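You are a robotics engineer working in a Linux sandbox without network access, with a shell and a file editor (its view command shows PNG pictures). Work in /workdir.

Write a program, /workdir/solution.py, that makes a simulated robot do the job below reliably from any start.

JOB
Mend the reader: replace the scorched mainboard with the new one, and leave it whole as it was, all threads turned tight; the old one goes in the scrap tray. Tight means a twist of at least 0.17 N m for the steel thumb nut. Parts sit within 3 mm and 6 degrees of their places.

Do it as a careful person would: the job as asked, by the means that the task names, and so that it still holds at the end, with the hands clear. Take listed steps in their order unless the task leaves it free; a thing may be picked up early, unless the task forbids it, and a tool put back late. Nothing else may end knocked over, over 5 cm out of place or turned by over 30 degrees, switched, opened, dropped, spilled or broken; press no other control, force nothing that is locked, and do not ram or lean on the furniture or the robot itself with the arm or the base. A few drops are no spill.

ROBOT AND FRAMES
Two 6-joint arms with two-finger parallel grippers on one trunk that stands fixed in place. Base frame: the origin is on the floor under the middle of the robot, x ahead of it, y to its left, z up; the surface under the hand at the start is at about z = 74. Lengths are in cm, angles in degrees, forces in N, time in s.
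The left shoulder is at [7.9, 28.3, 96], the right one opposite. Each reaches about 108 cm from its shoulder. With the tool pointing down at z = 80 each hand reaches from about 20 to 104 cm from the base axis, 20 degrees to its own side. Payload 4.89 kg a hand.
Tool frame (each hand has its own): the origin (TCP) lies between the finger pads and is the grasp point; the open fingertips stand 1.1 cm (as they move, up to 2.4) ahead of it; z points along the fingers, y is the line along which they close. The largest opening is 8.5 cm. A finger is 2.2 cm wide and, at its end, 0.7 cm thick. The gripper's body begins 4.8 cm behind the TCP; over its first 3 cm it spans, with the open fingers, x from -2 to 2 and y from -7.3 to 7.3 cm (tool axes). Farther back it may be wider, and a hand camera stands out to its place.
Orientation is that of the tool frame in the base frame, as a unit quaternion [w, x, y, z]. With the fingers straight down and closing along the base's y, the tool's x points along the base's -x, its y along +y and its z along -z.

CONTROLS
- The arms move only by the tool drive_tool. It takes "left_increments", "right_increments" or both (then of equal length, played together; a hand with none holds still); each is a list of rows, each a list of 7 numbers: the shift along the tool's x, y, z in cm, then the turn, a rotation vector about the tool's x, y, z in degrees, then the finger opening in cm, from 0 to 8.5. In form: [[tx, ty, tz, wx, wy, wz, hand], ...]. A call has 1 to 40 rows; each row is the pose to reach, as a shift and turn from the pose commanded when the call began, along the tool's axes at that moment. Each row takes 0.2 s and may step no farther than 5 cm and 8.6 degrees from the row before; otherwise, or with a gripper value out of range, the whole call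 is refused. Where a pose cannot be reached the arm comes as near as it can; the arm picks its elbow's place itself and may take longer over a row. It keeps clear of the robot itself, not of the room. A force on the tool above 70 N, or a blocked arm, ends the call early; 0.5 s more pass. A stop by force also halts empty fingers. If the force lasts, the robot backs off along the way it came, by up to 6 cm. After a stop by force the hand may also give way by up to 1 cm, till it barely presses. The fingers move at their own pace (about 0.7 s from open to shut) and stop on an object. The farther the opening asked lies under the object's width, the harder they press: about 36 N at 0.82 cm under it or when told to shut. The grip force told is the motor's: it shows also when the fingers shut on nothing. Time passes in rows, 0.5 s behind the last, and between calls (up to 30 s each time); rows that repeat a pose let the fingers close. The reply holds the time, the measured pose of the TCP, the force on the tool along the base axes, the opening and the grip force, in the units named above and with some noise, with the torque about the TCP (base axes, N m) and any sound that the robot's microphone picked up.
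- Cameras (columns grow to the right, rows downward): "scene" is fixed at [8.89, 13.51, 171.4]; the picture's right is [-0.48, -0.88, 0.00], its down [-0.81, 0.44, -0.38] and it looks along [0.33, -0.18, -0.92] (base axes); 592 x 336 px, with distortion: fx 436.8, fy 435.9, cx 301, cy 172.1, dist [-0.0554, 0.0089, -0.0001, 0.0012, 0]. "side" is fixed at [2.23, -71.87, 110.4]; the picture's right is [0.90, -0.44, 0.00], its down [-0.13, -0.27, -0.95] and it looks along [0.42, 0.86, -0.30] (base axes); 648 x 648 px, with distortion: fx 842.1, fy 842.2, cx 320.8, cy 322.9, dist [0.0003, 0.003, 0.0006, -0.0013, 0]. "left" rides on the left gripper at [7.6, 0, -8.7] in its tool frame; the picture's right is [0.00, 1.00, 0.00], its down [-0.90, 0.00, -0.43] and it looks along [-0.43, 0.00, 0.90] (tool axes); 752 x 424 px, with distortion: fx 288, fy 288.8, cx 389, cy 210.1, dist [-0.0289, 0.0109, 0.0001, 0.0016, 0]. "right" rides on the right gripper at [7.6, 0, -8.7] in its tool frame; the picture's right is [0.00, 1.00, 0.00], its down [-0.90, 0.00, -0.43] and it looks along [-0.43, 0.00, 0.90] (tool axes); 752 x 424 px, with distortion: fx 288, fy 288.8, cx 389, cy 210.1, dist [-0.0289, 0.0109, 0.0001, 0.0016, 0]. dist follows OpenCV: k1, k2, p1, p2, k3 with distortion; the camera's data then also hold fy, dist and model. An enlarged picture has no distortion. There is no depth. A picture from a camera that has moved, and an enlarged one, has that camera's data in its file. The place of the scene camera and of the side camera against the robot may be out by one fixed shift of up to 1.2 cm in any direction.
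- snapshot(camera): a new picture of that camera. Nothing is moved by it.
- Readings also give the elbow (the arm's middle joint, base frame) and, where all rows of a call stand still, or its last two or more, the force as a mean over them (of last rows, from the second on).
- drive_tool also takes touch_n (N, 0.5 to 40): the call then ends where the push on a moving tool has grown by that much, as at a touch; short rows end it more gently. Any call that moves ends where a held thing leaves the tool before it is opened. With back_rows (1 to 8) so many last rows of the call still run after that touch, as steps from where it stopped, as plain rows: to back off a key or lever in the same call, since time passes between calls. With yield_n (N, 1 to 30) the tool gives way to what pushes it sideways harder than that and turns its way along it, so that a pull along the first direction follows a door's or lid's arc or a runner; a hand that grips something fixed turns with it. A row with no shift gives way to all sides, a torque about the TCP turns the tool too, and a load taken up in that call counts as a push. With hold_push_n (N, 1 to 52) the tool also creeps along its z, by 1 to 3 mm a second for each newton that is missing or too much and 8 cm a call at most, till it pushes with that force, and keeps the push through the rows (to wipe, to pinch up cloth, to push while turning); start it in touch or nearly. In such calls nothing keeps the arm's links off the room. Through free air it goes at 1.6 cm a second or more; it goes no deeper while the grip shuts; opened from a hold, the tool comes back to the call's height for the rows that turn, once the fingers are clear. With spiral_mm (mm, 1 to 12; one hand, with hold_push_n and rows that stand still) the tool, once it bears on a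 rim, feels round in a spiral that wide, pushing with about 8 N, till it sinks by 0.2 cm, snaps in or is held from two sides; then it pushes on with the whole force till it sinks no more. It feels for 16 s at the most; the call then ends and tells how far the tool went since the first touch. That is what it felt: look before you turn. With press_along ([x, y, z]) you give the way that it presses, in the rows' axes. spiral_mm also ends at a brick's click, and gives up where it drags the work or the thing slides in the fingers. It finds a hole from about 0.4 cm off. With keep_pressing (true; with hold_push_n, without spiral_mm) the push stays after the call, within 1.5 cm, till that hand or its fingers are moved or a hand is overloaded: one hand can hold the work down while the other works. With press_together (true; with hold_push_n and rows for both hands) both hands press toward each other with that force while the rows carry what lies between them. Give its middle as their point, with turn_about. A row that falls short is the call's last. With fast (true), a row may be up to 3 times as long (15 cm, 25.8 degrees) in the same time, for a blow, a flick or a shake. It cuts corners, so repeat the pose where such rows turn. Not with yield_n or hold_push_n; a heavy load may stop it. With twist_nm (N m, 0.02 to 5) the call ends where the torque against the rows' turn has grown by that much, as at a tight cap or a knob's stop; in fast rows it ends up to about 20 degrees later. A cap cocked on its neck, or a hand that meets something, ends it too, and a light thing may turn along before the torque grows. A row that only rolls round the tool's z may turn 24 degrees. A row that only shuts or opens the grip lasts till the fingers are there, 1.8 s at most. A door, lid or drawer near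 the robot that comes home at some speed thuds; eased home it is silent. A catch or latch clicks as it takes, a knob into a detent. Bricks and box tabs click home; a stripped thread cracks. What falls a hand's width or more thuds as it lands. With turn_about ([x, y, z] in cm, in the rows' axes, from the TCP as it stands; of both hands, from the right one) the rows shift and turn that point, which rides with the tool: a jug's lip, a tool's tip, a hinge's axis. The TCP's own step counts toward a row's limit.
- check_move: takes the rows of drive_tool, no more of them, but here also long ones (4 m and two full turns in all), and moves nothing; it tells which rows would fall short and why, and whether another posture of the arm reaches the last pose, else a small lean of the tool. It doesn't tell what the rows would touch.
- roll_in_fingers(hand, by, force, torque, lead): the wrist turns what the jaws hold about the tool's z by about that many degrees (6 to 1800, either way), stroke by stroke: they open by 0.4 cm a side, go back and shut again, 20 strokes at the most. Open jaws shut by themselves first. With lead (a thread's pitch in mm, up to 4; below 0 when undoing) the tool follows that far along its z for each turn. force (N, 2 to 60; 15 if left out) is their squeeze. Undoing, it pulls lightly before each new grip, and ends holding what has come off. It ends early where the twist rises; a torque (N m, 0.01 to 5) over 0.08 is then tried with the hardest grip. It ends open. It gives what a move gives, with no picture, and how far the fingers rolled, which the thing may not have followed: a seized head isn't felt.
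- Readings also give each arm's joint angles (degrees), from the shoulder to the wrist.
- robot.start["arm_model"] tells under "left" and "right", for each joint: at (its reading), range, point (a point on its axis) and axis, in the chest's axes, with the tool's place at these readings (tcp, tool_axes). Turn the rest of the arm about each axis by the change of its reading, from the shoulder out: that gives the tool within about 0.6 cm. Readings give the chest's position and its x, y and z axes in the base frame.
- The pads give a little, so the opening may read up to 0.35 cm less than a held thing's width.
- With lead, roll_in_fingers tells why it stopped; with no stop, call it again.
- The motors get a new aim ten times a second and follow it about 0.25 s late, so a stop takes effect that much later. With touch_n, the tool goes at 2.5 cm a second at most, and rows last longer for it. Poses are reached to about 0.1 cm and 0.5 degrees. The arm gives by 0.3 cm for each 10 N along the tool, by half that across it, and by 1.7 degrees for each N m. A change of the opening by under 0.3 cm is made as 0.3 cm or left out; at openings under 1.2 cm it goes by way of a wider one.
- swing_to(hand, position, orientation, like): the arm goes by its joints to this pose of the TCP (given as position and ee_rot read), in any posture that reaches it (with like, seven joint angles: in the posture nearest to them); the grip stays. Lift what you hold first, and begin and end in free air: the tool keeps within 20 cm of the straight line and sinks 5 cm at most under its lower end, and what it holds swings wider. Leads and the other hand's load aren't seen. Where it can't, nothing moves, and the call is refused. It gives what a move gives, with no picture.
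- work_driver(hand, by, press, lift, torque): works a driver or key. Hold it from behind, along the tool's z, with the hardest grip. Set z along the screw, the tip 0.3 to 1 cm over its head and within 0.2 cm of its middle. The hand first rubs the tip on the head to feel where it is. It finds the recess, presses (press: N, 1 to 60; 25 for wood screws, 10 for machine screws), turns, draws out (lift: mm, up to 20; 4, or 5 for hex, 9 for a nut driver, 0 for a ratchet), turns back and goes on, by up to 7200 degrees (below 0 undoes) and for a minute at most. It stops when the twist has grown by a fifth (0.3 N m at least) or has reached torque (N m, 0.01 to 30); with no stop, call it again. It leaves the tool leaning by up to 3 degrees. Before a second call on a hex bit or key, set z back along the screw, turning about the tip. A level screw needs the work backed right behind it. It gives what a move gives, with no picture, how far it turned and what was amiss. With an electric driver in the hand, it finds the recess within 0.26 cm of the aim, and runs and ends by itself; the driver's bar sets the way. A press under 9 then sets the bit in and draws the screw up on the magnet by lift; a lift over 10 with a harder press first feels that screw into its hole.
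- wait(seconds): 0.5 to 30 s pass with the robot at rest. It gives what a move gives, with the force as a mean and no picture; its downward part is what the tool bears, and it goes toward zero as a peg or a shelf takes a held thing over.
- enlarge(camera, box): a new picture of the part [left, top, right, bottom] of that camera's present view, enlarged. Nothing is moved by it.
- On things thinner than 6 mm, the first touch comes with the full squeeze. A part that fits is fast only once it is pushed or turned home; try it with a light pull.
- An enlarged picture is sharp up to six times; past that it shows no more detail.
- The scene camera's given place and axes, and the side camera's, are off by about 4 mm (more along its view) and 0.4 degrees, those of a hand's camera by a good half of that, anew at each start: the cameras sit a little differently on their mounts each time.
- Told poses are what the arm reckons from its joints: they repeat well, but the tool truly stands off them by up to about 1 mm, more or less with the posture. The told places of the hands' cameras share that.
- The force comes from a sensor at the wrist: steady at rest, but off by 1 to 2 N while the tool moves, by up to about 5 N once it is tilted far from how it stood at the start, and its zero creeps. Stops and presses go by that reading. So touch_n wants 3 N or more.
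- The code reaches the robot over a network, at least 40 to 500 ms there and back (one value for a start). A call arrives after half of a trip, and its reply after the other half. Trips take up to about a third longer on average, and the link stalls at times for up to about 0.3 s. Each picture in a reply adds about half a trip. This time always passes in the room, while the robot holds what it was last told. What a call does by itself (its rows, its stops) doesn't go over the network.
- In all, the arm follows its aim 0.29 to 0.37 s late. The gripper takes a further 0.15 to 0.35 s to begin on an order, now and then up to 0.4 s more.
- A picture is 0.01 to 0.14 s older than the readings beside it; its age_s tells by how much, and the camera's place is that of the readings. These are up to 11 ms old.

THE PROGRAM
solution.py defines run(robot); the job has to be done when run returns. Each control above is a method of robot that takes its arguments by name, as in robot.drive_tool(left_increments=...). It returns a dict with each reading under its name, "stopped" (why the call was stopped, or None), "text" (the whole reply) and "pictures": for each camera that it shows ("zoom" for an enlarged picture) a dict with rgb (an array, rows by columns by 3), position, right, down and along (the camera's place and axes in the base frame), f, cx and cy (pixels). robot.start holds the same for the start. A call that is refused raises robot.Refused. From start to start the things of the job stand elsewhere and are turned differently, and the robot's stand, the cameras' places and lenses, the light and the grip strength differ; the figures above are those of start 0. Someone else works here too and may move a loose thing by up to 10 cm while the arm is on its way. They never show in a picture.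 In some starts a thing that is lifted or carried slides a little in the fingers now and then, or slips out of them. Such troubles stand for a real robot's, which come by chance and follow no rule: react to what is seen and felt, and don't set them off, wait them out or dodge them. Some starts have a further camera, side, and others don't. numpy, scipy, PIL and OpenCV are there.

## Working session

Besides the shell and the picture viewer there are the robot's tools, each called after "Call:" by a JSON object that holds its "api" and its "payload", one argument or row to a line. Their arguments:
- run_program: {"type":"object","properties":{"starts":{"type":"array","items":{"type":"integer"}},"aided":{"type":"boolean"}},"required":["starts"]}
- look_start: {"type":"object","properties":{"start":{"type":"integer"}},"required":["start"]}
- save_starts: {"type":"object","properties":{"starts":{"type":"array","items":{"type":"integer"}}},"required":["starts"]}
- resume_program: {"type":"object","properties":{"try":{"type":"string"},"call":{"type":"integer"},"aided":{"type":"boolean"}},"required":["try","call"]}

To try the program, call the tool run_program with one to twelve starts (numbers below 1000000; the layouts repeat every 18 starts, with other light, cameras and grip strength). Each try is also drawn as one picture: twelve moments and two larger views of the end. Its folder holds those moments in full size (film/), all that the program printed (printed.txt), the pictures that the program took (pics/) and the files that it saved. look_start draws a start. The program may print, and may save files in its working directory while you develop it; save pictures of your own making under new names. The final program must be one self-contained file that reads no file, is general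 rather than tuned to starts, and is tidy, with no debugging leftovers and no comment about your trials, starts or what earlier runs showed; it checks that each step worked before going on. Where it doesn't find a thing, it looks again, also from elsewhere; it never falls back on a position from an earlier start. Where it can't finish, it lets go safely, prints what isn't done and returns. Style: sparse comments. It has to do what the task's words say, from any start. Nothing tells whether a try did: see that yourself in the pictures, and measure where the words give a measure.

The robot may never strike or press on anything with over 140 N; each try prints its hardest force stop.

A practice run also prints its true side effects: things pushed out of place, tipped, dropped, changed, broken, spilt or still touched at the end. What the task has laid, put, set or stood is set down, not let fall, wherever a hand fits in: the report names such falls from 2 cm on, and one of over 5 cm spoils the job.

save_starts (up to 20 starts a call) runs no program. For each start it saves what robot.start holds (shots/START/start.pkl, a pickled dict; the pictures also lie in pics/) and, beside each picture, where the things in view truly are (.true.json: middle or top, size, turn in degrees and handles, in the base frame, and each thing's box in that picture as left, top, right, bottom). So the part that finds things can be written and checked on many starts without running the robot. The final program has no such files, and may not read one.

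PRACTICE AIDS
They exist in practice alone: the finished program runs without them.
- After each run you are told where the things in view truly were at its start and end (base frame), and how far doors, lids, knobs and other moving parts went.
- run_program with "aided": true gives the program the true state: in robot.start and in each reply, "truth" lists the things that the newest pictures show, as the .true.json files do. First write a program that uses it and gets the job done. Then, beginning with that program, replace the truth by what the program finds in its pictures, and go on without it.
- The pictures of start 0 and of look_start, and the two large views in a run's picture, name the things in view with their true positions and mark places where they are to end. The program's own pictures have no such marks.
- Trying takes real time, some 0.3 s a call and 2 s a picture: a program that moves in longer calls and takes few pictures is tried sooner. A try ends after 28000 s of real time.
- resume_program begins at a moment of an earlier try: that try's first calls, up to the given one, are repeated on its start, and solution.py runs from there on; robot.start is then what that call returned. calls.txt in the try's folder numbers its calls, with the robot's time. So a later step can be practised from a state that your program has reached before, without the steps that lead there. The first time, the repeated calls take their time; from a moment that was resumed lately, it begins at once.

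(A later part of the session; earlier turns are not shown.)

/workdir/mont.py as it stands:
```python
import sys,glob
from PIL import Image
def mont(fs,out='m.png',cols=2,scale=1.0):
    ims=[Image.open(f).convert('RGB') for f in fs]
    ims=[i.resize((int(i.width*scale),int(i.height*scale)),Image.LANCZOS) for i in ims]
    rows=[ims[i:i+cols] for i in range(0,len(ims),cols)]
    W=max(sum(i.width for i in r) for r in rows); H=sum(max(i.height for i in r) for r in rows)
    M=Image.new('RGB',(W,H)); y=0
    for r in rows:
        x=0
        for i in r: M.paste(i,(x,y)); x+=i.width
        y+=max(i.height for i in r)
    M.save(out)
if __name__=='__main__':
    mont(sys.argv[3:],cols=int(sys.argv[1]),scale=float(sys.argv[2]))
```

```bash
cd /workdir/runs; grep -v "refine\|choose" 018_start65/log.txt | cut -c1-175 | sed -n '/===== 5/,$p' | head -150
```

```text
[ 135  328.0] ===== 5 put the scorched board in the scrap tray
[ 135  328.0] scrap scorched board
[ 135  328.0]    -> right 0 [78.29  1.96 77.31] w35 t0 stretch 73.7 room 11.9
[ 136  334.0]     l 26  [ 40.04  39.95 102.03] w-19 t0.2 gap 3.81 0.0 F [0.3, -0.1, -0.4] T [0.01, 0.06, -0.02]  
[ 136  334.0] find right housing 
[ 137  339.0]     r 21  [79.13  3.34 84.08] w35 t0.1 gap 6.84 0.1 F [-0.4, -0.7, 0.0] T [0.09, -0.07, 0.0]  
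[ 137  339.0] measure right housing 
[ 138  339.0]    -> housing (77.94 1.66 74.00 y57.4 t0.0) from (77.97 1.46 74.00 y57.4 t0.0)
[ 138  339.0] calibrate right housing
[ 139  342.7]     r 13  [77.63  2.51 83.97] w90 t0.3 gap 6.84 0.1 F [0.2, -0.1, 0.1] T [0.02, 0.03, 0.0]  
[ 141  347.7]     r 20  [76.8   5.49 83.94] w-3 t0.3 gap 6.84 0.0 F [0.2, -0.5, 0.5] T [0.06, 0.02, 0.0]  
[ 143  349.9]     r 6  [79.75 -1.92 91.04] w3 t0.3 gap 6.84 0.0 F [-0.3, 0.5, -0.3] T [-0.06, -0.04, 0.0]  
[ 145  354.9]     r 20  [78.31  0.9  84.01] w-90 t0.1 gap 6.84 0.2 F [-0.3, -0.4, 0.0] T [0.06, -0.04, 0.01]  
[ 146  354.9]    -> mount [-0.182  0.111  0.032  0.33  -0.077  0.224] (78.09 1.56 74.00 y57.1 t0.0)
[ 146  354.9] orient_boards right
[ 147  354.9] measure right scorched board 
[ 148  354.9]    -> scorched board (78.10 1.54 75.60 y-122.8 t0.0) from (78.09 1.56 75.60 y-122.9 t0.0)
[ 148  354.9] pick right scorched board 
[ 148  354.9] pick right scorched board 
[ 148  354.9] reach_round right scorched board 
[ 148  354.9]    -> right 7 [77.78  1.03 77.31] w35 t0 stretch 72.8 room 12.4
[ 149  361.9]     r 27  [77.77  1.07 82.75] w35 t0.3 gap 6.84 0.0 F [0.0, 0.1, 0.7] T [-0.02, 0.0, 0.0]  
[ 150  364.3]     r 8 {'touch_n': 5} [77.84  1.04 79.81] w36 t0.5 gap 6.84 0.0 F [-0.1, -0.3, 0.3] T [0.02, -0.02, 0.01]  
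[ 150  364.3] measure right scorched board 
[ 151  364.3]    -> scorched board (78.11 1.57 75.60 y-122.9 t0.0) from (78.10 1.54 75.60 y-122.8 t0.0)
[ 152  365.8]     r 2  [77.76  1.   79.82] w35 t0.4 gap 6.84 0.0 F [0.2, 0.4, 0.3] T [-0.06, 0.02, 0.02]  
[ 153  367.0]     r 2  [77.8   1.15 79.85] w35 t0.3 gap 6.84 0.2 F [-0.2, 0.1, -0.2] T [-0.03, -0.02, 0.02]  
[ 154  370.4]     r 12 {'touch_n': 5} [77.77  1.01 77.35] w36 t0.3 gap 6.84 0.0 F [-0.1, 0.3, 0.2] T [-0.05, -0.01, 0.01]  
[ 155  370.4] grip test 0
[ 156  372.1]     r 1  [77.76  1.01 77.37] w36 t0.3 gap 5.61 16.7 F [0.0, 0.4, 0.4] T [-0.07, 0.0, 0.01]  
[ 157  372.1] grip test 1
[ 158  376.1]     r 15 {'touch_n': 7} [77.77  1.05 82.7 ] w36 t0.3 gap 5.61 16.8 F [-0.4, 0.1, -0.6] T [-0.02, -0.05, 0.0]  
[ 158  376.1] find right scrap tray 
[ 159  379.0]     r 15  [ 79.53 -17.64  82.8 ] w-0 t0.5 gap 5.13 0.1 F [-0.4, 0.2, -0.1] T [-0.03, -0.05, 0.0] stopped in row 12 (right hand): the held thing left the tool; th
[ 159  379.0] TROUBLE in find the scorched board slipped from the fingers
[ 159  379.0] withdraw
[ 160  380.0]     l 1  [ 40.03  39.96 102.03] w-19 t0.2 gap 3.81 0.0 F [-0.2, -0.2, -0.3] T [0.04, -0.01, -0.03]  
[ 161  381.4]     r 1  [ 79.53 -17.65  82.83] w-0 t0.3 gap 6.84 0.0 F [-0.6, 0.2, 0.4] T [-0.04, -0.07, 0.0]  
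[ 162  382.4]     r 1  [ 79.53 -17.65  82.83] w-0 t0.3 gap 6.84 0.1 F [-0.2, 0.0, 0.3] T [0.0, -0.02, 0.0]  
[ 162  382.4]    -> right 7 [ 79.59 -17.62  76.49] w-1 t0 stretch 66.5 room 12.7
[ 162  382.4] find right scorched board 
[ 163  384.0]     r 4  [ 84.43 -16.96  82.71] w-1 t0.2 gap 6.84 0.0 F [-0.1, 0.5, -0.4] T [-0.09, -0.02, 0.01]  
[ 163  384.0] measure right scorched board 
[ 164  384.0]    -> scorched board None from (80.19 -17.54 74.00 y-172.5 t0.0)
[ 165  384.0]       search 14 74.0 (78.59 -9.34 74.00 y156.0 t0.0) 0.52 (82.39 -8.34 74.00 y0.0 t0.0) 0.33 (76.19 -6.74 74.00 y-72.0 t0.0) 0.32
[ 165  384.0]       search 14 76.0 (78.59 -9.74 76.00 y168.0 t0.0) 0.48 (92.79 -19.94 76.00 y180.0 t0.0) 0.31 (79.59 -6.34 76.00 y-60.0 t0.0) 0.30
[ 165  384.0]       search 14 78.0 (77.79 -8.94 78.00 y-102.0 t0.0) 0.42 (76.99 -13.14 78.00 y-150.0 t0.0) 0.32 (90.39 -19.94 78.00 y180.0 t0.0) 0.29
[ 166  389.4]     r 11  [ 82.56 -11.15  82.73] w-37 t0.1 gap 6.84 0.0 F [0.0, 0.2, -0.1] T [-0.04, -0.01, 0.01]  
[ 166  389.4] measure right scorched board 
[ 167  389.4]    -> scorched board (78.33 -10.60 74.30 y170.2 t16.2) from (78.59 -9.34 74.00 y156.0 t0.0)
[ 167  389.4] pick right scorched board 
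[ 167  389.4] pick right scorched board 
[ 167  389.4] reach_round right scorched board 
[ 167  389.4]    -> right 7 [ 77.72 -10.02  76.07] w-30 t16 stretch 70.4 room 14.3
[ 168  392.4]     r 8  [77.77 -9.96 83.45] w-30 t16.6 gap 6.84 0.2 F [0.1, 0.1, 0.3] T [0.01, 0.01, 0.03]  
[ 169  395.6]     r 12 {'touch_n': 5} [77.65 -9.99 78.73] w-30 t16.0 gap 6.84 0.1 F [-0.1, -0.2, 3.1] T [0.11, 0.0, 0.06]  
[ 169  395.6] measure right scorched board 
[ 170  395.6]    -> scorched board (78.89 -10.64 73.44 y170.4 t26.2) from (78.33 -10.60 74.30 y170.2 t16.2)
[ 171  397.7]     r 5  [78.7  -9.65 78.65] w-26 t25.7 gap 6.96 2.8 F [0.6, 3.2, 6.1] T [0.31, -0.16, 0.04]  
[ 172  398.9]     r 2  [78.62 -9.93 78.5 ] w-26 t26.1 gap 6.96 1.9 F [0.4, 2.5, 5.5] T [0.25, -0.1, 0.03]  
[ 173  400.3]     r 11 {'touch_n': 5} [78.61 -9.95 78.33] w-26 t26.3 gap 6.96 1.2 F [-0.4, -0.1, 3.2] T [0.13, -0.1, 0.04] stopped in row 4 (right hand): the force on the tool
[ 173  400.3] TROUBLE in reach_round the fingers met something on the way to the scorched board
[ 173  400.3] TROUBLE in pick the fingers met something on the way to the scorched board
[ 173  400.3] TROUBLE in pick the fingers met something on the way to the scorched board
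[ 173  400.3] withdraw
[ 174  401.3]     l 1  [ 40.02  39.97 102.03] w-20 t0.2 gap 3.81 0.0 F [0.0, -0.3, -0.2] T [0.03, 0.01, -0.02]  
[ 175  403.1]     r 5  [ 78.6  -10.06  83.82] w-26 t26.6 gap 6.84 0.1 F [-0.3, -0.6, 0.3] T [0.07, -0.08, 0.02]  
[ 175  403.1]    -> right 0 [78.62 -9.85 76.03] w154 t26 stretch 77.4 room 8.2
[ 175  403.1] find right scorched board 
[ 176  411.7]     r 39  [76.26 -5.84 83.9 ] w135 t21.2 gap 6.84 0.1 F [-0.3, -0.8, 0.2] T [0.08, -0.06, -0.01]  
[ 177  414.5]     r 10  [76.01 -5.54 83.78] w151 t26.1 gap 6.84 0.0 F [0.0, -0.6, 0.6] T [0.08, -0.03, 0.01]  
[ 177  414.5] measure right scorched board 
[ 178  414.5]    -> scorched board (78.46 -10.84 75.72 y170.2 t36.3) from (78.89 -10.64 73.44 y170.4 t26.2)
[ 178  414.5] pick right scorched board 
[ 178  414.5] pick right scorched board 
[ 178  414.5] reach_round right scorched board 
[ 178  414.5]    -> right 0 [78.03 -9.74 77.09] w147 t36 stretch 77.3 room 10.0
[ 179  417.7]     r 8  [77.99 -9.67 84.09] w147 t36.2 gap 6.84 0.1 F [0.3, -0.3, 0.2] T [0.02, 0.01, 0.02]  
[ 180  420.7]     r 11 {'touch_n': 5} [78.01 -9.75 79.96] w147 t36.2 gap 6.84 0.1 F [0.2, -0.3, 1.1] T [0.1, -0.03, 0.04]  
[ 180  420.7] measure right scorched board 
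[ 181  420.7]    -> scorched board (78.51 -10.82 75.68 y170.2 t36.3) from (78.46 -10.84 75.72 y170.2 t36.3)
[ 182  422.2]     r 2  [78.06 -9.73 79.91] w147 t36.5 gap 6.84 0.1 F [0.2, -0.6, 0.6] T [0.1, -0.02, 0.02]  
[ 183  423.4]     r 2  [78.14 -9.68 79.97] w147 t36.2 gap 6.84 0.0 F [0.3, -0.6, 1.0] T [0.11, 0.0, 0.01]  
[ 184  425.1]     r 13 {'touch_n': 5} [78.12 -9.68 79.65] w147 t36.0 gap 6.84 0.4 F [0.9, -0.4, 3.3] T [0.22, -0.04, 0.0] stopped in row 5 (right hand): the force on the tool 
[ 184  425.1] TROUBLE in reach_round the fingers met something on the way to the scorched board
[ 184  425.1] TROUBLE in pick the fingers met something on the way to the scorched board
[ 184  425.1] TROUBLE in pick the fingers met something on the way to the scorched board
[ 184  425.1] withdraw
[ 185  426.1]     l 1  [ 40.03  39.97 102.03] w-20 t0.2 gap 3.81 0.1 F [-0.4, 0.0, 0.1] T [0.0, -0.04, 0.0]  
[ 186  427.6]     r 4  [78.12 -9.64 83.96] w147 t36.2 gap 6.84 0.0 F [0.0, -0.4, 0.2] T [0.04, -0.04, 0.03]  
[ 186  427.6]    -> right 1 [77.8  -9.69 77.04] w145 t37 stretch 74.2 room 11.6
[ 186  427.6] find right scorched board 
[ 187  430.1]     r 8  [72.26 -3.4  84.14] w139 t37.4 gap 6.84 0.1 F [0.5, -0.4, 0.6] T [0.09, 0.02, 0.01]  
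[ 187  430.1] measure right scorched board 
[ 188  430.1]    -> scorched board (78.48 -10.86 75.70 y170.5 t36.2) from (78.51 -10.82 75.68 y170.2 t36.3)
[ 188  430.1] pick right scorched board 
[ 188  430.1] pick right scorched board 
[ 188  430.1] reach_round right scorched board 
[ 188  430.1]    -> right 1 [77.76 -9.73 77.05] w145 t37 stretch 73.9 room 11.8
[ 189  432.9]     r 8  [77.77 -9.77 84.09] w146 t37.3 gap 6.84 0.0 F [0.1, -0.3, 0.5] T [0.05, 0.0, 0.03]  
[ 190  435.9]     r 11 {'touch_n': 5} [77.73 -9.69 79.98] w145 t37.3 gap 6.84 0.1 F [0.3, -0.5, 0.8] T [0.11, 0.0, 0.04]  
[ 190  435.9] measure right scorched board 
[ 191  435.9]    -> scorched board (78.51 -10.80 75.68 y170.2 t36.1) from (78.48 -10.86 75.70 y170.5 t36.2)
[ 192  437.4]     r 2  [77.85 -9.63 79.88] w145 t36.7 gap 6.84 0.1 F [0.1, -0.5, 0.8] T [0.11, -0.02, 0.05]  
[ 193  438.6]     r 2  [77.78 -9.67 79.98] w145 t37.2 gap 6.84 0.0 F [0.2, -0.4, 0.5] T [0.09, -0.01, 0.04]  
[ 194  440.0]     r 13 {'touch_n': 5} [77.79 -9.64 79.76] w145 t37.1 gap 6.84 0.1 F [0.6, -0.4, 2.9] T [0.14, 0.02, 0.0] stopped in row 4 (right hand): the force on the tool c
[ 194  440.0] TROUBLE in reach_round the fingers met something on the way to the scorched board
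[ 194  440.0] TROUBLE in pick the fingers met something on the way to the scorched board
[ 194  440.0] TROUBLE in pick the fingers met something on the way to the scorched board
[ 194  440.0] withdraw
[ 195  441.0]     l 1  [ 40.03  39.97 102.03] w-20 t0.2 gap 3.81 0.1 F [-0.2, 0.1, -0.1] T [-0.02, -0.02, -0.02]  
[ 196  442.6]     r 4  [77.77 -9.66 84.12] w145 t37.2 gap 6.84 0.1 F [-0.1, -0.4, 0.1] T [0.04, -0.05, 0.05]  
[ 196  442.6]    -> right 9 [77.8  -9.67 77.03] w-35 t37 stretch 74.1 room 14.2
[ 196  442.6] find right scorched board 
[ 197  451.5]     r 40  [82.   -6.39 84.13] w-6 t26.3 gap 6.84 0.1 F [0.4, -0.4, 0.4] T [0.08, 0.04, 0.03]  
[ 198  454.9]     r 13  [82.64 -5.86 84.14] w-35 t36.7 gap 6.84 0.1 F [0.4, -0.6, 0.7] T [0.11, 0.02, 0.02]  
[ 198  454.9] measure right scorched board 
[ 199  454.9]    -> scorched board (78.52 -10.78 75.69 y170.0 t35.5) from (78.51 -10.80 75.68 y170.2 t36.1)
[ 199  454.9] pick right scorched board 
[ 199  454.9] pick right scorched board 
[ 199  454.9] reach_round right scorched board 
[ 199  454.9]    -> right 9 [77.82 -9.66 77.07] w-34 t36 stretch 74.2 room 14.2
[ 200  457.0]     r 5  [77.77 -9.61 84.14] w-34 t36.6 gap 6.84 0.1 F [0.5, -0.3, 0.5] T [0.08, 0.03, 0.01]  
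[ 201  460.0]     r 11 {'touch_n': 5} [77.91 -9.67 79.94] w-35 t36.4 gap 6.84 0.0 F [0.3, -0.6, 0.5] T [0.1, 0.0, 0.03]  
[ 201  460.0] measure right scorched board 
[ 202  460.0]    -> scorched board (78.48 -10.82 75.70 y169.9 t36.3) from (78.52 -10.78 75.69 y170.0 t35.5)
[ 203  461.5]     r 2  [77.8  -9.72 79.92] w-34 t36.6 gap 6.84 0.1 F [0.3, -0.4, 0.7] T [0.08, 0.0, 0.03]  
[ 204  462.7]     r 2  [77.78 -9.63 79.91] w-35 t37.4 gap 6.84 0.2 F [0.0, -0.2, 0.7] T [0.08, -0.02, 0.04]  
[ 205  464.2]     r 13 {'touch_n': 5} [77.77 -9.61 79.74] w-35 t37.0 gap 6.84 0.0 F [-0.3, -1.1, 2.1] T [0.15, 0.01, 0.04] stopped in row 4 (right hand): the force on the tool
[ 205  464.2] TROUBLE in reach_round the fingers met something on the way to the scorched board
[ 205  464.2] TROUBLE in pick the fingers met something on the way to the scorched board
[ 205  464.2] TROUBLE in pick the fingers met something on the way to the scorched board
[ 205  464.2] withdraw
[ 206  465.2]     l 1  [ 40.03  39.97 102.03] w-20 t0.2 gap 3.81 0.0 F [-0.1, 0.5, -0.3] T [-0.07, -0.01, -0.01]  
[ 207  466.8]     r 4  [77.75 -9.61 84.06] w-35 t37.2 gap 6.84 0.1 F [0.5, -0.5, 0.4] T [0.08, 0.03, 0.0]  
[ 207  466.8]    -> right 8 [78.33 -9.78 77.06] w-32 t37 stretch 80.8 room 13.3
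[ 207  466.8] find right scorched board 
[ 208  469.2]     r 8  [78.01 -9.94 84.16] w-32 t37.2 gap 6.84 0.1 F [0.0, -1.1, 0.8] T [0.13, -0.06, 0.01]  
[ 208  469.2] measure right scorched board 
[ 209  469.2]    -> scorched board (78.52 -10.84 75.69 y170.1 t35.3) from (78.48 -10.82 75.70 y169.9 t36.3)
[ 209  469.2] pick right scorched board 
[ 209  469.2] pick right scorched board 
[ 209  469.2] reach_round right scorched board 
[ 209  469.2]    -> right 8 [78.37 -9.82 77.07] w-32 t36 stretch 80.4 room 13.3
[ 210  471.0]     r 3  [78.29 -9.81 84.13] w-32 t36.1 gap 6.84 0.1 F [-0.4, -0.9, 0.6] T [0.1, -0.1, 0.03]  
[ 211  474.0]     r 11 {'touch_n': 5} [78.32 -9.85 79.89] w-31 t36.2 gap 6.84 0.0 F [-0.1, -0.8, 1.2] T [0.14, -0.09, 0.02]  
[ 211  474.0] measure right scorched board 
[ 212  474.0]    -> scorched board (78.52 -10.84 75.68 y169.6 t36.4) from (78.52 -10.84 75.69 y170.1 t35.3)
[ 213  475.5]     r 2  [78.43 -9.77 79.95] w-32 t36.8 gap 6.84 0.1 F [-0.4, -0.6, 0.8] T [0.08, -0.12, 0.04]  
[ 214  476.7]     r 2  [78.36 -9.8  79.87] w-32 t37.2 gap 6.84 0.0 F [-0.2, -0.6, 1.1] T [0.11, -0.1, 0.02]  
```

View /workdir/runs/018_start65/film.png

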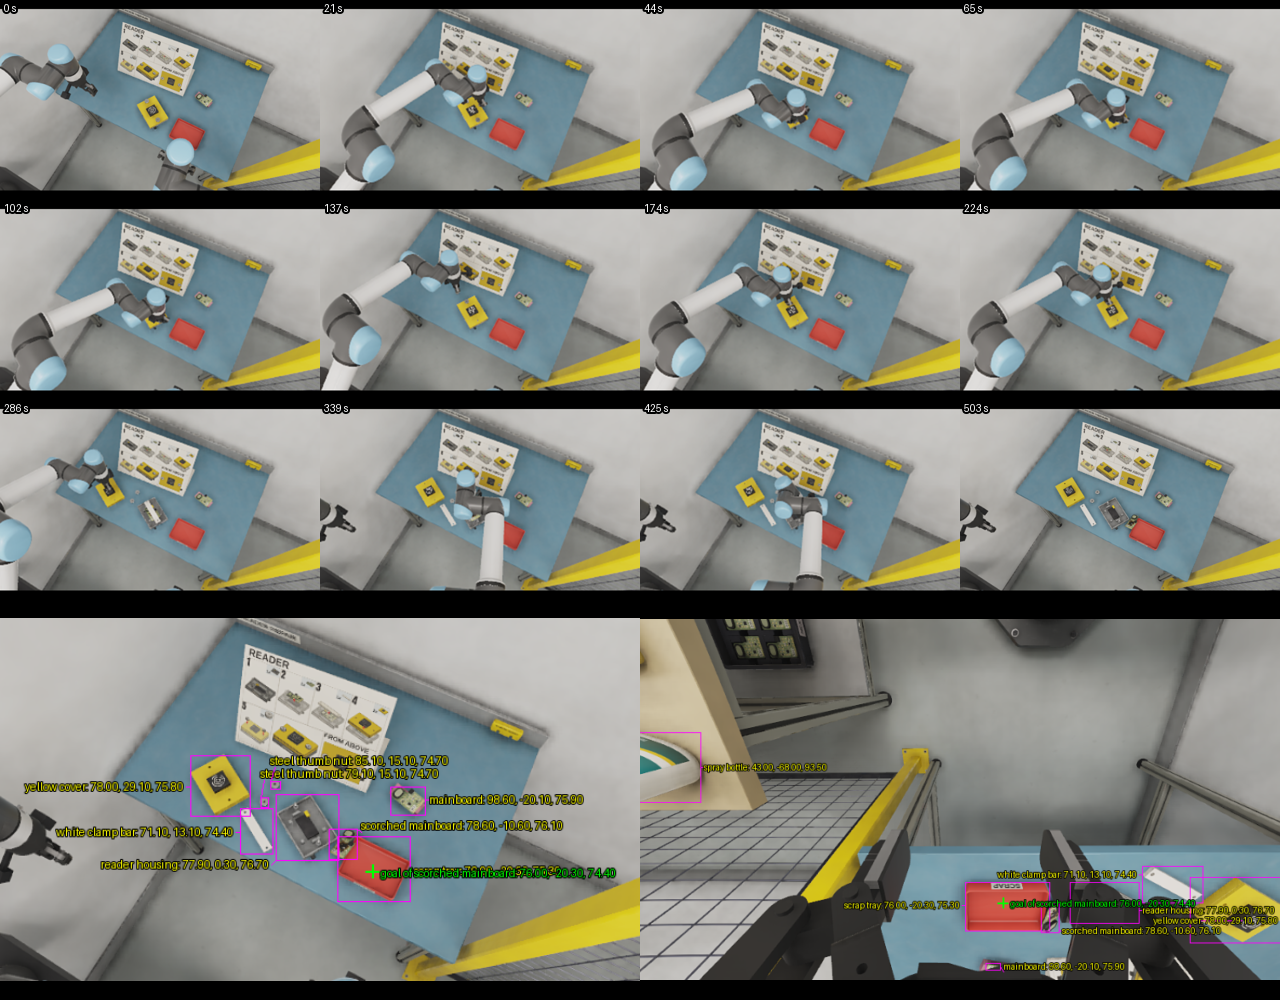

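```bash
cd /workdir/runs && grep "grip test" -A1 018_start65/log.txt 018_start56/log.txt | cut -c1-150; ls 018_start65 | head -80; python ../mont.py 3 0.6 018_start65/v0151_board.jpg 018_start65/v0164*.jpg 018_start65/v0167*.jpg 018_start65/v0170*.jpg 018_start65/v0178*.jpg 018_start65/v0199*.jpg
```

```text
018_start65/log.txt:[ 155  370.4] grip test 0
018_start65/log.txt-[ 155  370.4]       refine loose 0.3 (78.15 1.59 75.60 y-122.7 t1.2) 0.85
--
018_start65/log.txt:[ 157  372.1] grip test 1
018_start65/log.txt-[ 157  372.1]       refine loose 0.3 (78.14 1.60 75.61 y-122.7 t1.4) 0.81
--
018_start56/log.txt:[ 143  381.7] grip test 0
018_start56/log.txt-[ 143  381.7]       refine loose 0.3 (36.77 19.74 75.64 y-47.5 t0.1) 1.00
--
018_start56/log.txt:[ 145  384.5] grip test 1
018_start56/log.txt-[ 145  384.5]       refine loose 0.3 (36.68 19.64 75.67 y-47.5 t0.7) 0.98
--
018_start56/log.txt:[ 166  425.1] grip test 0
018_start56/log.txt-[ 166  425.1]       refine loose 0.3 (44.40 -17.44 75.43 y-89.4 t0.2) 1.00
--
018_start56/log.txt:[ 168  427.9] grip test 1
018_start56/log.txt-[ 168  427.9]       refine loose 0.3 (44.35 -17.44 75.46 y-89.3 t0.1) 1.00
calls.txt
film
film.png
free.png
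k0008_cover.pkl
k0017_nut.pkl
k0019_nut.pkl
k0042_heldnut.pkl
k0051_cover.pkl
k0052_nut.pkl
k0054_nut.pkl
k0056_nut.pkl
k0079_heldnut.pkl
k0084_heldnut.pkl
k0094_cover.pkl
k0096_cover.pkl
k0103_heldcover.pkl
k0112_housing.pkl
k0113_bar.pkl
k0116_bar.pkl
k0123_heldbar.pkl
k0128_heldbar.pkl
k0138_housing.pkl
k0148_board.pkl
k0151_board.pkl
k0164_board.pkl
k0167_board.pkl
k0170_board.pkl
k0178_board.pkl
k0181_board.pkl
k0188_board.pkl
k0191_board.pkl
k0199_board.pkl
k0202_board.pkl
k0209_board.pkl
k0212_board.pkl
k0219_board.pkl
k0222_board.pkl
log.txt
pics
printed.txt
solution.py
state1.pkl
state2.pkl
state3.pkl
state4.pkl
state5.pkl
v0008_cover.jpg
v0017_nut.jpg
v0019_nut.jpg
v0042_held.jpg
v0051_cover.jpg
v0052_nut_none.jpg
v0054_nut.jpg
v0056_nut.jpg
v0079_held.jpg
v0084_held.jpg
v0094_cover.jpg
v0096_cover.jpg
v0103_held.jpg
v0112_housing.jpg
v0113_bar.jpg
v0116_bar.jpg
v0123_held.jpg
v0128_held.jpg
v0138_housing.jpg
v0148_board.jpg
v0151_board.jpg
v0164_board_none.jpg
v0167_board.jpg
v0170_board.jpg
v0178_board.jpg
v0181_board.jpg
v0188_board.jpg
v0191_board.jpg
v0199_board.jpg
v0202_board.jpg
v0209_board.jpg
v0212_board.jpg
v0219_board.jpg
```

View /workdir/m.png

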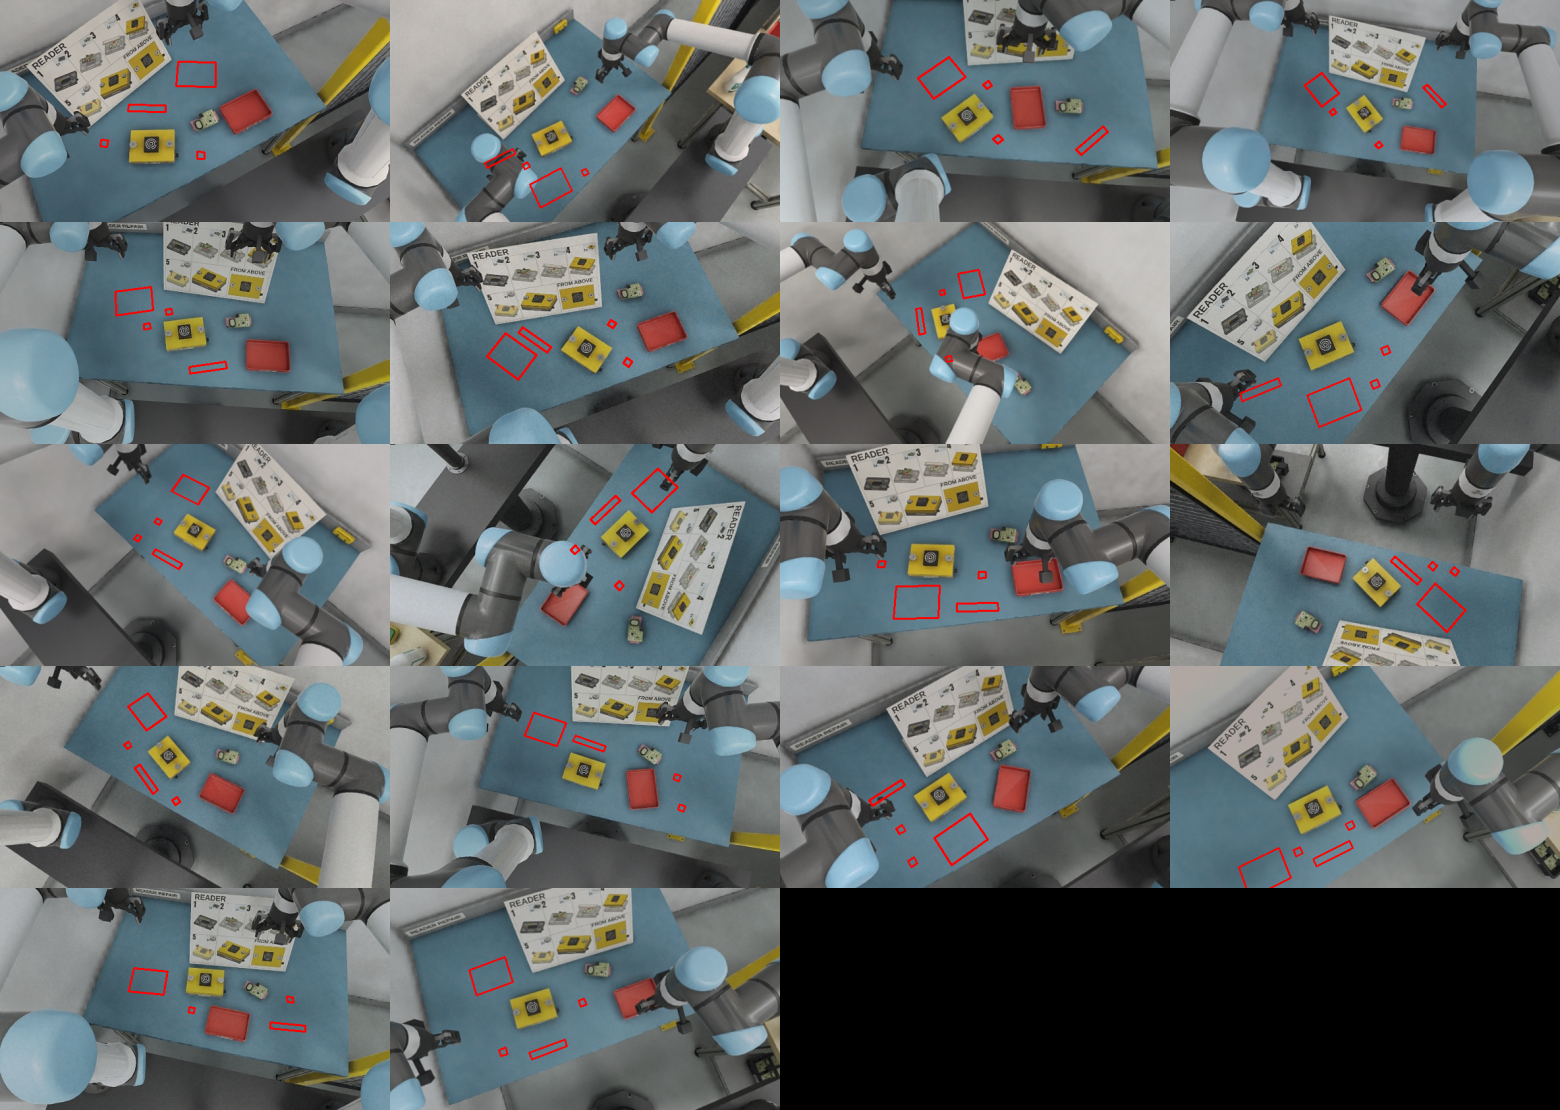

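```bash
cd /workdir/runs && grep -v "refine\|choose" 018_start56/log.txt | cut -c1-165 | sed -n '/===== 9/,$p' | head -125
```

```text
[ 227  554.5] ===== 9 screw the first thumb nut tight
[ 227  554.5] fasten first thumb nut
[ 227  554.5] fit first thumb nut
[ 227  554.5]    -> left 3 [ 31.   -18.    76.92] w52 t0 stretch 53.8 room 25.7
[ 227  554.5] find left first thumb nut 
[ 228  559.0]     l 18  [ 35.18 -18.13  83.52] w49 t0.5 gap 3.53 0.2 F [0.4, 1.0, 0.1] T [-0.15, 0.05, -0.05]  
[ 228  559.0] measure left first thumb nut 
[ 229  559.0]    -> first thumb nut (31.12 -18.12 74.00 y-46.0 t0.0) from (31.00 -18.00 74.00 y-48.0 t0.0)
[ 229  559.0] pick left first thumb nut 
[ 229  559.0] pick left first thumb nut 
[ 229  559.0] reach_round left first thumb nut 
[ 229  559.0]    -> left 3 [ 31.12 -18.12  76.92] w54 t0 stretch 54.0 room 25.6
[ 230  561.4]     l 4  [ 31.1  -18.2   82.81] w55 t0.3 gap 3.53 0.0 F [0.7, 0.9, 0.1] T [-0.12, 0.08, -0.03]  
[ 231  564.6]     l 11 {'touch_n': 5} [ 31.13 -18.12  78.65] w55 t0.3 gap 3.53 0.0 F [0.8, 0.9, 0.2] T [-0.14, 0.09, -0.03]  
[ 231  564.6] measure left first thumb nut 
[ 232  564.6]    -> first thumb nut (31.11 -18.14 74.00 y-46.1 t0.0) from (31.12 -18.12 74.00 y-46.0 t0.0)
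[ 233  566.6]     l 2  [ 31.12 -18.12  78.73] w54 t0.5 gap 3.53 0.1 F [0.6, 1.0, 0.2] T [-0.16, 0.07, -0.02]  
[ 234  567.9]     l 2  [ 31.11 -18.12  78.7 ] w55 t0.2 gap 3.53 0.1 F [0.4, 0.7, 0.2] T [-0.1, 0.04, -0.04]  
[ 235  570.7]     l 9 {'touch_n': 5} [ 31.13 -18.16  76.9 ] w55 t0.2 gap 3.53 0.1 F [0.4, 0.8, 0.1] T [-0.1, 0.03, -0.04]  
[ 236  573.1]     l 1  [ 31.13 -18.15  76.88] w54 t0.4 gap 2.32 45.8 F [0.5, 0.8, 0.3] T [-0.11, 0.04, -0.02]  
[ 237  577.5]     l 17 {'touch_n': 7} [ 31.09 -18.12  83.21] w54 t0.4 gap 2.32 46.0 F [0.6, 1.0, -0.9] T [-0.14, 0.06, -0.05]  
[ 237  577.5] find left cover 
[ 238  581.9]     l 17  [38.59 20.45 82.9 ] w41 t0.1 gap 2.32 45.8 F [0.2, 0.8, -0.5] T [-0.1, 0.0, -0.05]  
[ 238  581.9] measure left cover 
[ 239  581.9]    -> cover (36.75 19.52 76.00 y132.7 t0.0) from (36.74 19.51 76.00 y132.7 t0.0)
[ 239  581.9] gauge left
[ 240  581.9]    -> hold change [-0.08 -0.    0.08] [ 0. -0.  0.]
[ 240  581.9] insert left 
[ 240  581.9]    -> tool [40.99 15.02 81.4 ]
[ 241  585.4]     l 7  [40.93 15.02 83.12] w48 t0.7 gap 2.32 46.0 F [0.4, 1.1, -0.6] T [-0.17, 0.06, -0.04]  
[ 242  586.8]     l 2  [41.04 15.06 83.09] w48 t0.5 gap 2.32 46.3 F [0.4, 1.2, -0.7] T [-0.18, 0.07, -0.04]  
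[ 243  588.1]     l 2  [40.97 14.96 83.07] w48 t0.5 gap 2.32 45.7 F [0.5, 1.0, -0.5] T [-0.14, 0.07, -0.04]  
[ 244  591.0]     l 15 {'touch_n': 5} [40.99 15.04 82.22] w48 t0.5 gap 2.32 46.0 F [0.5, 1.3, -0.3] T [-0.07, 0.04, -0.03] stopped in row 10 (left hand): the force o
[ 244  591.0] wiggle left 
[ 246  597.9]     l 1  [41.01 15.09 81.48] w48 t0.3 gap 2.32 45.4 F [0.8, 3.9, 0.3] T [-0.13, 0.02, 0.0]  
[ 246  597.9]     l 24 {'hold_push_n': 8} [41.01 15.09 81.48] w48 t0.3 gap 2.32 45.4 F [0.8, 3.9, 0.3] T [-0.13, 0.02, 0.0]  
[ 247  599.5]     l 1  [41.01 15.08 81.48] w48 t0.3 gap 3.53 0.0 F [0.6, 0.9, 0.2] T [-0.14, 0.06, -0.02]  
[ 248  601.0]     l 3  [40.96 15.05 82.78] w48 t0.3 gap 3.53 0.1 F [0.3, 0.8, -0.3] T [-0.11, 0.0, -0.05]  
[ 248  601.0]    -> left 18 [40.89 15.04 81.52] w63 t0 stretch 33.4 room 16.9
[ 248  601.0] find left cover 
[ 249  603.0]     l 5  [39.87 22.32 85.99] w53 t0.4 gap 3.53 0.1 F [0.3, 0.7, 0.0] T [-0.11, 0.02, -0.04]  
[ 249  603.0] measure left cover 
[ 250  603.0]    -> cover (36.80 19.44 76.00 y132.7 t0.0) from (36.75 19.52 76.00 y132.7 t0.0)
[ 250  603.0] measure left first thumb nut 
[ 251  603.0]    -> first thumb nut (40.97 15.02 78.60 y130.2 t0.0) from (40.93 14.95 78.60 y132.7 t0.0)
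[ 251  603.0]    -> left 18 [40.97 15.02 81.52] w60 t0 stretch 33.5 room 17.0
[ 251  603.0] find left cover 
[ 252  605.8]     l 3  [39.75 21.91 85.98] w52 t0.3 gap 3.53 0.0 F [0.7, 0.7, -0.3] T [-0.1, 0.09, -0.04]  
[ 252  605.8] measure left cover 
[ 253  605.8]    -> cover (36.81 19.42 76.00 y132.6 t0.0) from (36.80 19.44 76.00 y132.7 t0.0)
[ 253  605.8] measure left first thumb nut 
[ 254  605.8]    -> first thumb nut (40.97 15.00 78.60 y133.6 t0.0) from (40.94 14.94 78.60 y132.6 t0.0)
[ 254  605.8] reach_round left first thumb nut 
[ 254  605.8]    -> left 18 [40.97 15.   81.52] w64 t0 stretch 33.5 room 16.8
[ 255  609.0]     l 5  [40.9  15.   83.37] w63 t0.2 gap 3.53 0.0 F [0.8, 0.8, -0.1] T [-0.14, 0.12, -0.03]  
[ 255  609.0] measure left first thumb nut 
[ 256  609.0]    -> first thumb nut (40.99 14.99 78.60 y133.6 t0.0) from (40.97 15.00 78.60 y133.6 t0.0)
[ 257  610.9]     l 2  [41.04 15.05 83.3 ] w64 t0.2 gap 3.53 0.0 F [0.5, 0.7, -0.4] T [-0.1, 0.05, -0.05]  
[ 258  612.3]     l 2  [40.98 14.96 83.3 ] w64 t0.5 gap 3.53 0.0 F [0.1, 0.8, -0.2] T [-0.12, 0.01, -0.03]  
[ 259  615.1]     l 9 {'touch_n': 5} [41.01 14.96 81.45] w63 t0.2 gap 3.53 0.1 F [0.6, 0.9, -0.1] T [-0.13, 0.06, -0.03]  
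[ 259  615.1] screw_down left first thumb nut
[ 260  619.1]     l 8  [41.04 15.   81.56] w160 t0.5 gap 2.41 46.5 F [0.6, 1.1, 0.2] T [-0.14, 0.07, -0.04]  
[ 262  624.9]     l 1  [41.07 14.95 81.46] w-160 t0.1 gap 2.41 46.0 F [3.1, -1.2, -0.3] T [0.0, 0.02, -0.03]  
[ 262  624.9]     l 14 {'twist_nm': 0.1, 'hold_push_n': 4} [41.07 14.95 81.46] w-160 t0.1 gap 2.41 46.0 F [3.1, -1.2, -0.3] T [0.0, 0.02, -0.03]  
[ 263  631.2]     l 17  [40.97 14.98 81.46] w160 t0.3 gap 2.41 45.6 F [0.5, 0.5, -0.3] T [-0.08, 0.04, -0.03]  
[ 265  636.5]     l 1  [40.98 14.99 81.37] w-160 t0.3 gap 2.35 45.8 F [0.3, 0.7, 0.2] T [-0.12, -0.02, -0.05]  
[ 265  636.5]     l 14 {'twist_nm': 0.1, 'hold_push_n': 4} [40.98 14.99 81.37] w-160 t0.3 gap 2.35 45.8 F [0.3, 0.7, 0.2] T [-0.12, -0.02, -0.05]  
[ 266  643.0]     l 17  [40.99 14.98 81.32] w160 t0.3 gap 2.32 45.8 F [0.3, 0.8, 0.0] T [-0.09, 0.01, -0.03]  
[ 268  648.3]     l 1  [41.01 15.   81.2 ] w-160 t0.2 gap 2.32 45.1 F [0.8, 0.4, -0.2] T [-0.06, 0.05, -0.05]  
[ 268  648.3]     l 14 {'twist_nm': 0.1, 'hold_push_n': 4} [41.01 15.   81.2 ] w-160 t0.2 gap 2.32 45.1 F [0.8, 0.4, -0.2] T [-0.06, 0.05, -0.05]  
[ 269  654.6]     l 17  [41.03 15.   81.21] w160 t0.3 gap 2.41 45.6 F [0.3, 0.7, -0.1] T [-0.08, 0.01, -0.02]  
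[ 271  659.9]     l 1  [41.04 15.   81.12] w-160 t0.3 gap 2.41 46.4 F [0.5, 0.4, 0.2] T [0.07, 0.05, -0.05]  
[ 271  659.9]     l 14 {'twist_nm': 0.1, 'hold_push_n': 4} [41.04 15.   81.12] w-160 t0.3 gap 2.41 46.4 F [0.5, 0.4, 0.2] T [0.07, 0.05, -0.05]  
[ 272  666.4]     l 17  [41.05 14.98 81.14] w160 t0.3 gap 2.41 46.0 F [0.1, 0.7, -0.4] T [-0.08, 0.0, -0.05]  
[ 274  674.0]     l 1  [41.04 15.   81.02] w-160 t0.2 gap 2.35 46.0 F [0.1, 0.4, 0.4] T [0.05, 0.07, -0.07]  
[ 274  674.0]     l 14 {'twist_nm': 0.1, 'hold_push_n': 4} [41.04 15.   81.02] w-160 t0.2 gap 2.35 46.0 F [0.1, 0.4, 0.4] T [0.05, 0.07, -0.07]  
[ 275  680.5]     l 17  [41.03 14.98 80.97] w160 t0.3 gap 2.32 46.0 F [0.3, 1.0, -0.3] T [-0.14, 0.03, -0.03]  
[ 277  690.2]     l 1  [41.05 14.99 80.88] w-160 t0.1 gap 2.32 45.4 F [0.4, 1.0, -0.2] T [-0.13, 0.03, -0.05]  
[ 277  690.2]     l 36 {'twist_nm': 0.1, 'hold_push_n': 4} [41.05 14.99 80.88] w-160 t0.1 gap 2.32 45.4 F [0.4, 1.0, -0.2] T [-0.13, 0.03, -0.05]  
[ 278  696.7]     l 17  [41.07 14.99 80.9 ] w160 t0.5 gap 2.41 46.0 F [2.7, -1.4, -0.4] T [-0.16, 0.05, -0.02]  
[ 279  703.2]     l 36 {'twist_nm': 0.1, 'hold_push_n': 4} [41.04 15.04 80.82] w-80 t0.1 gap 2.35 44.8 F [0.3, 0.5, 0.1] T [-0.14, -0.05, -0.16] stopped in row 29 (l
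[ 279  703.2] turn_tight left first thumb nut 
[ 280  704.8]     l 1  [41.04 15.05 80.82] w-79 t0.2 gap 3.53 0.1 F [0.1, 0.6, -0.3] T [-0.1, 0.01, -0.03]  
[ 281  708.8]     l 7  [41.01 15.04 80.93] w11 t0.2 gap 2.32 46.2 F [0.4, 1.2, 0.1] T [-0.33, 0.13, 0.1]  
[ 282  710.0]     l 1  [41.01 15.03 80.93] w10 t0.2 gap 2.32 46.7 F [-0.2, 0.2, 1.6] T [0.06, -0.11, 0.21]  
[ 283  711.2]     l 1  [41.01 15.03 80.93] w8 t0.2 gap 2.32 45.8 F [-1.9, 1.5, 10.7] T [-0.08, 0.05, 0.27]  
[ 284  712.4]     l 1  [41.02 15.03 80.92] w6 t0.3 gap 2.35 45.9 F [-1.8, 2.1, 11.0] T [-0.17, 0.05, 0.3]  
[ 284  712.4] withdraw
[ 285  714.8]     l 1  [41.01 15.03 80.92] w6 t0.3 gap 3.53 0.0 F [0.4, 0.8, -0.3] T [-0.11, 0.04, -0.05]  
[ 286  716.4]     l 3  [41.   15.03 82.33] w5 t0.3 gap 3.53 0.1 F [0.2, 0.7, -0.5] T [-0.1, 0.02, -0.04]  
[ 287  717.5]     r 1  [ 42.06 -26.98 102.  ] w-3 t0.3 gap 6.8 0.0 F [0.4, 0.6, 0.7] T [-0.08, 0.05, 0.0]  
[ 287  717.5]    -> left 15 [40.99 14.99 81.52] w19 t0 stretch 33.6 room 18.4
[ 287  717.5] find left cover 
[ 288  719.9]     l 7  [37.34 19.46 85.93] w14 t0.4 gap 3.53 0.0 F [0.3, 0.6, -0.2] T [-0.09, 0.02, -0.04]  
[ 288  719.9] measure left cover 
[ 289  719.9]    -> cover (36.92 19.36 76.00 y132.5 t0.0) from (36.81 19.42 76.00 y132.6 t0.0)
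[ 289  719.9] measure left first thumb nut 
[ 290  719.9]    -> first thumb nut None from (41.03 14.86 78.00 y132.5 t0.0)
[ 290  719.9] find left first thumb nut 
[ 291  723.2]     l 6  [45.31 14.72 87.5 ] w17 t0.2 gap 3.53 0.0 F [-0.2, 0.9, -0.2] T [-0.13, -0.03, -0.03]  
[ 291  723.2] measure left first thumb nut 
[ 292  723.2]    -> first thumb nut (40.94 14.92 78.28 y132.5 t0.0) from (41.03 14.86 78.00 y132.5 t0.0)
[ 292  723.2] park first thumb nut
[ 292  723.2]    -> left 15 [40.94 14.92 81.2 ] w18 t0 stretch 33.5 room 18.2
[ 292  723.2] find left cover 
[ 293  726.0]     l 6  [37.49 19.39 86.02] w12 t0.3 gap 3.53 0.1 F [0.2, 0.6, -0.3] T [-0.08, 0.01, -0.02]  
[ 293  726.0] measure left cover 
[ 294  726.0]    -> cover (36.89 19.37 76.00 y132.5 t0.0) from (36.92 19.36 76.00 y132.5 t0.0)
[ 294  726.0] measure left first thumb nut 
[ 295  726.0]    -> first thumb nut None from (41.01 14.87 78.00 y132.5 t0.0)
[ 295  726.0] find left first thumb nut 
[ 296  729.2]     l 6  [45.27 14.66 87.43] w16 t0.4 gap 3.53 0.0 F [0.0, 0.7, -0.4] T [-0.11, 0.01, -0.03]  
[ 296  729.2] measure left first thumb nut 
[ 297  729.2]    -> first thumb nut (40.92 14.93 78.29 y132.3 t0.0) from (41.01 14.87 78.00 y132.5 t0.0)
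[ 297  729.2] pick left first thumb nut 
[ 297  729.2] pick left first thumb nut 
[ 297  729.2] reach_round left first thumb nut 
[ 297  729.2]    -> left 15 [40.92 14.93 81.21] w17 t0 stretch 33.5 room 18.2
[ 298  731.8]     l 5  [41.01 14.98 83.02] w17 t0.3 gap 3.53 0.1 F [0.2, 0.6, -0.1] T [-0.09, 0.02, -0.01]  
[ 298  731.8] measure left first thumb nut 
[ 299  731.8]    -> first thumb nut (40.91 14.94 78.29 y131.0 t0.0) from (40.92 14.93 78.29 y132.3 t0.0)
[ 300  733.8]     l 2  [40.89 14.97 83.02] w17 t0.4 gap 3.53 0.1 F [0.4, 0.6, -0.2] T [-0.09, 0.04, -0.03]  
[ 301  735.1]     l 2  [40.87 14.91 82.94] w18 t0.5 gap 3.53 0.0 F [0.4, 0.5, -0.2] T [-0.05, 0.04, -0.02]  
[ 302  737.7]     l 8 {'touch_n': 5} [40.92 14.86 81.24] w17 t0.2 gap 3.53 0.0 F [0.0, 0.8, 0.0] T [-0.13, -0.01, -0.03]  
[ 302  737.7] unscrew left first thumb nut
```

```bash
cd /workdir && rm -f runs/m.png; python mont.py 3 0.55 runs/018_start65/v0151_board.jpg runs/018_start65/v0164*.jpg runs/018_start65/v0167*.jpg runs/018_start65/v0170*.jpg runs/018_start65/v0178*.jpg runs/018_start65/v0199*.jpg runs/018_start56/v0290*.jpg runs/018_start56/v0292*.jpg runs/018_start56/v0299*.jpg; grep -A8 "^\[ 289.*measure left first" runs/018_start56/log.txt | cut -c1-150;  grep -A4 "^\[ 291.*measure left first" runs/018_start56/log.txt | cut -c1-150
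```

```text
[ 289  719.9] measure left first thumb nut 
[ 290  719.9]       refine level 0.3 (41.03 14.86 78.00 y132.5 t0.0) 0.00
[ 290  719.9]       refine loose 0.3 (41.03 14.86 78.00 y132.5 t0.0) 0.00
[ 290  719.9]       refine level 0.9 (41.03 14.86 78.00 y132.5 t0.0) 0.00
[ 290  719.9]       refine loose 0.9 (41.03 14.86 78.00 y132.5 t0.0) 0.00
[ 290  719.9]       refine level 1.5 (41.03 14.86 78.00 y132.5 t0.0) 0.00
[ 290  719.9]       refine loose 1.5 (41.03 14.86 78.00 y132.5 t0.0) 0.00
[ 290  719.9]    -> first thumb nut None from (41.03 14.86 78.00 y132.5 t0.0)
[ 290  719.9] find left first thumb nut 
[ 291  723.2] measure left first thumb nut 
[ 292  723.2]       refine level 0.3 (41.03 14.93 78.00 y132.3 t0.0) 0.98
[ 292  723.2]       refine loose 0.3 (40.94 14.92 78.28 y132.5 t1.6) 1.00
[ 292  723.2]    -> first thumb nut (40.94 14.92 78.28 y132.5 t0.0) from (41.03 14.86 78.00 y132.5 t0.0)
[ 292  723.2] park first thumb nut
```

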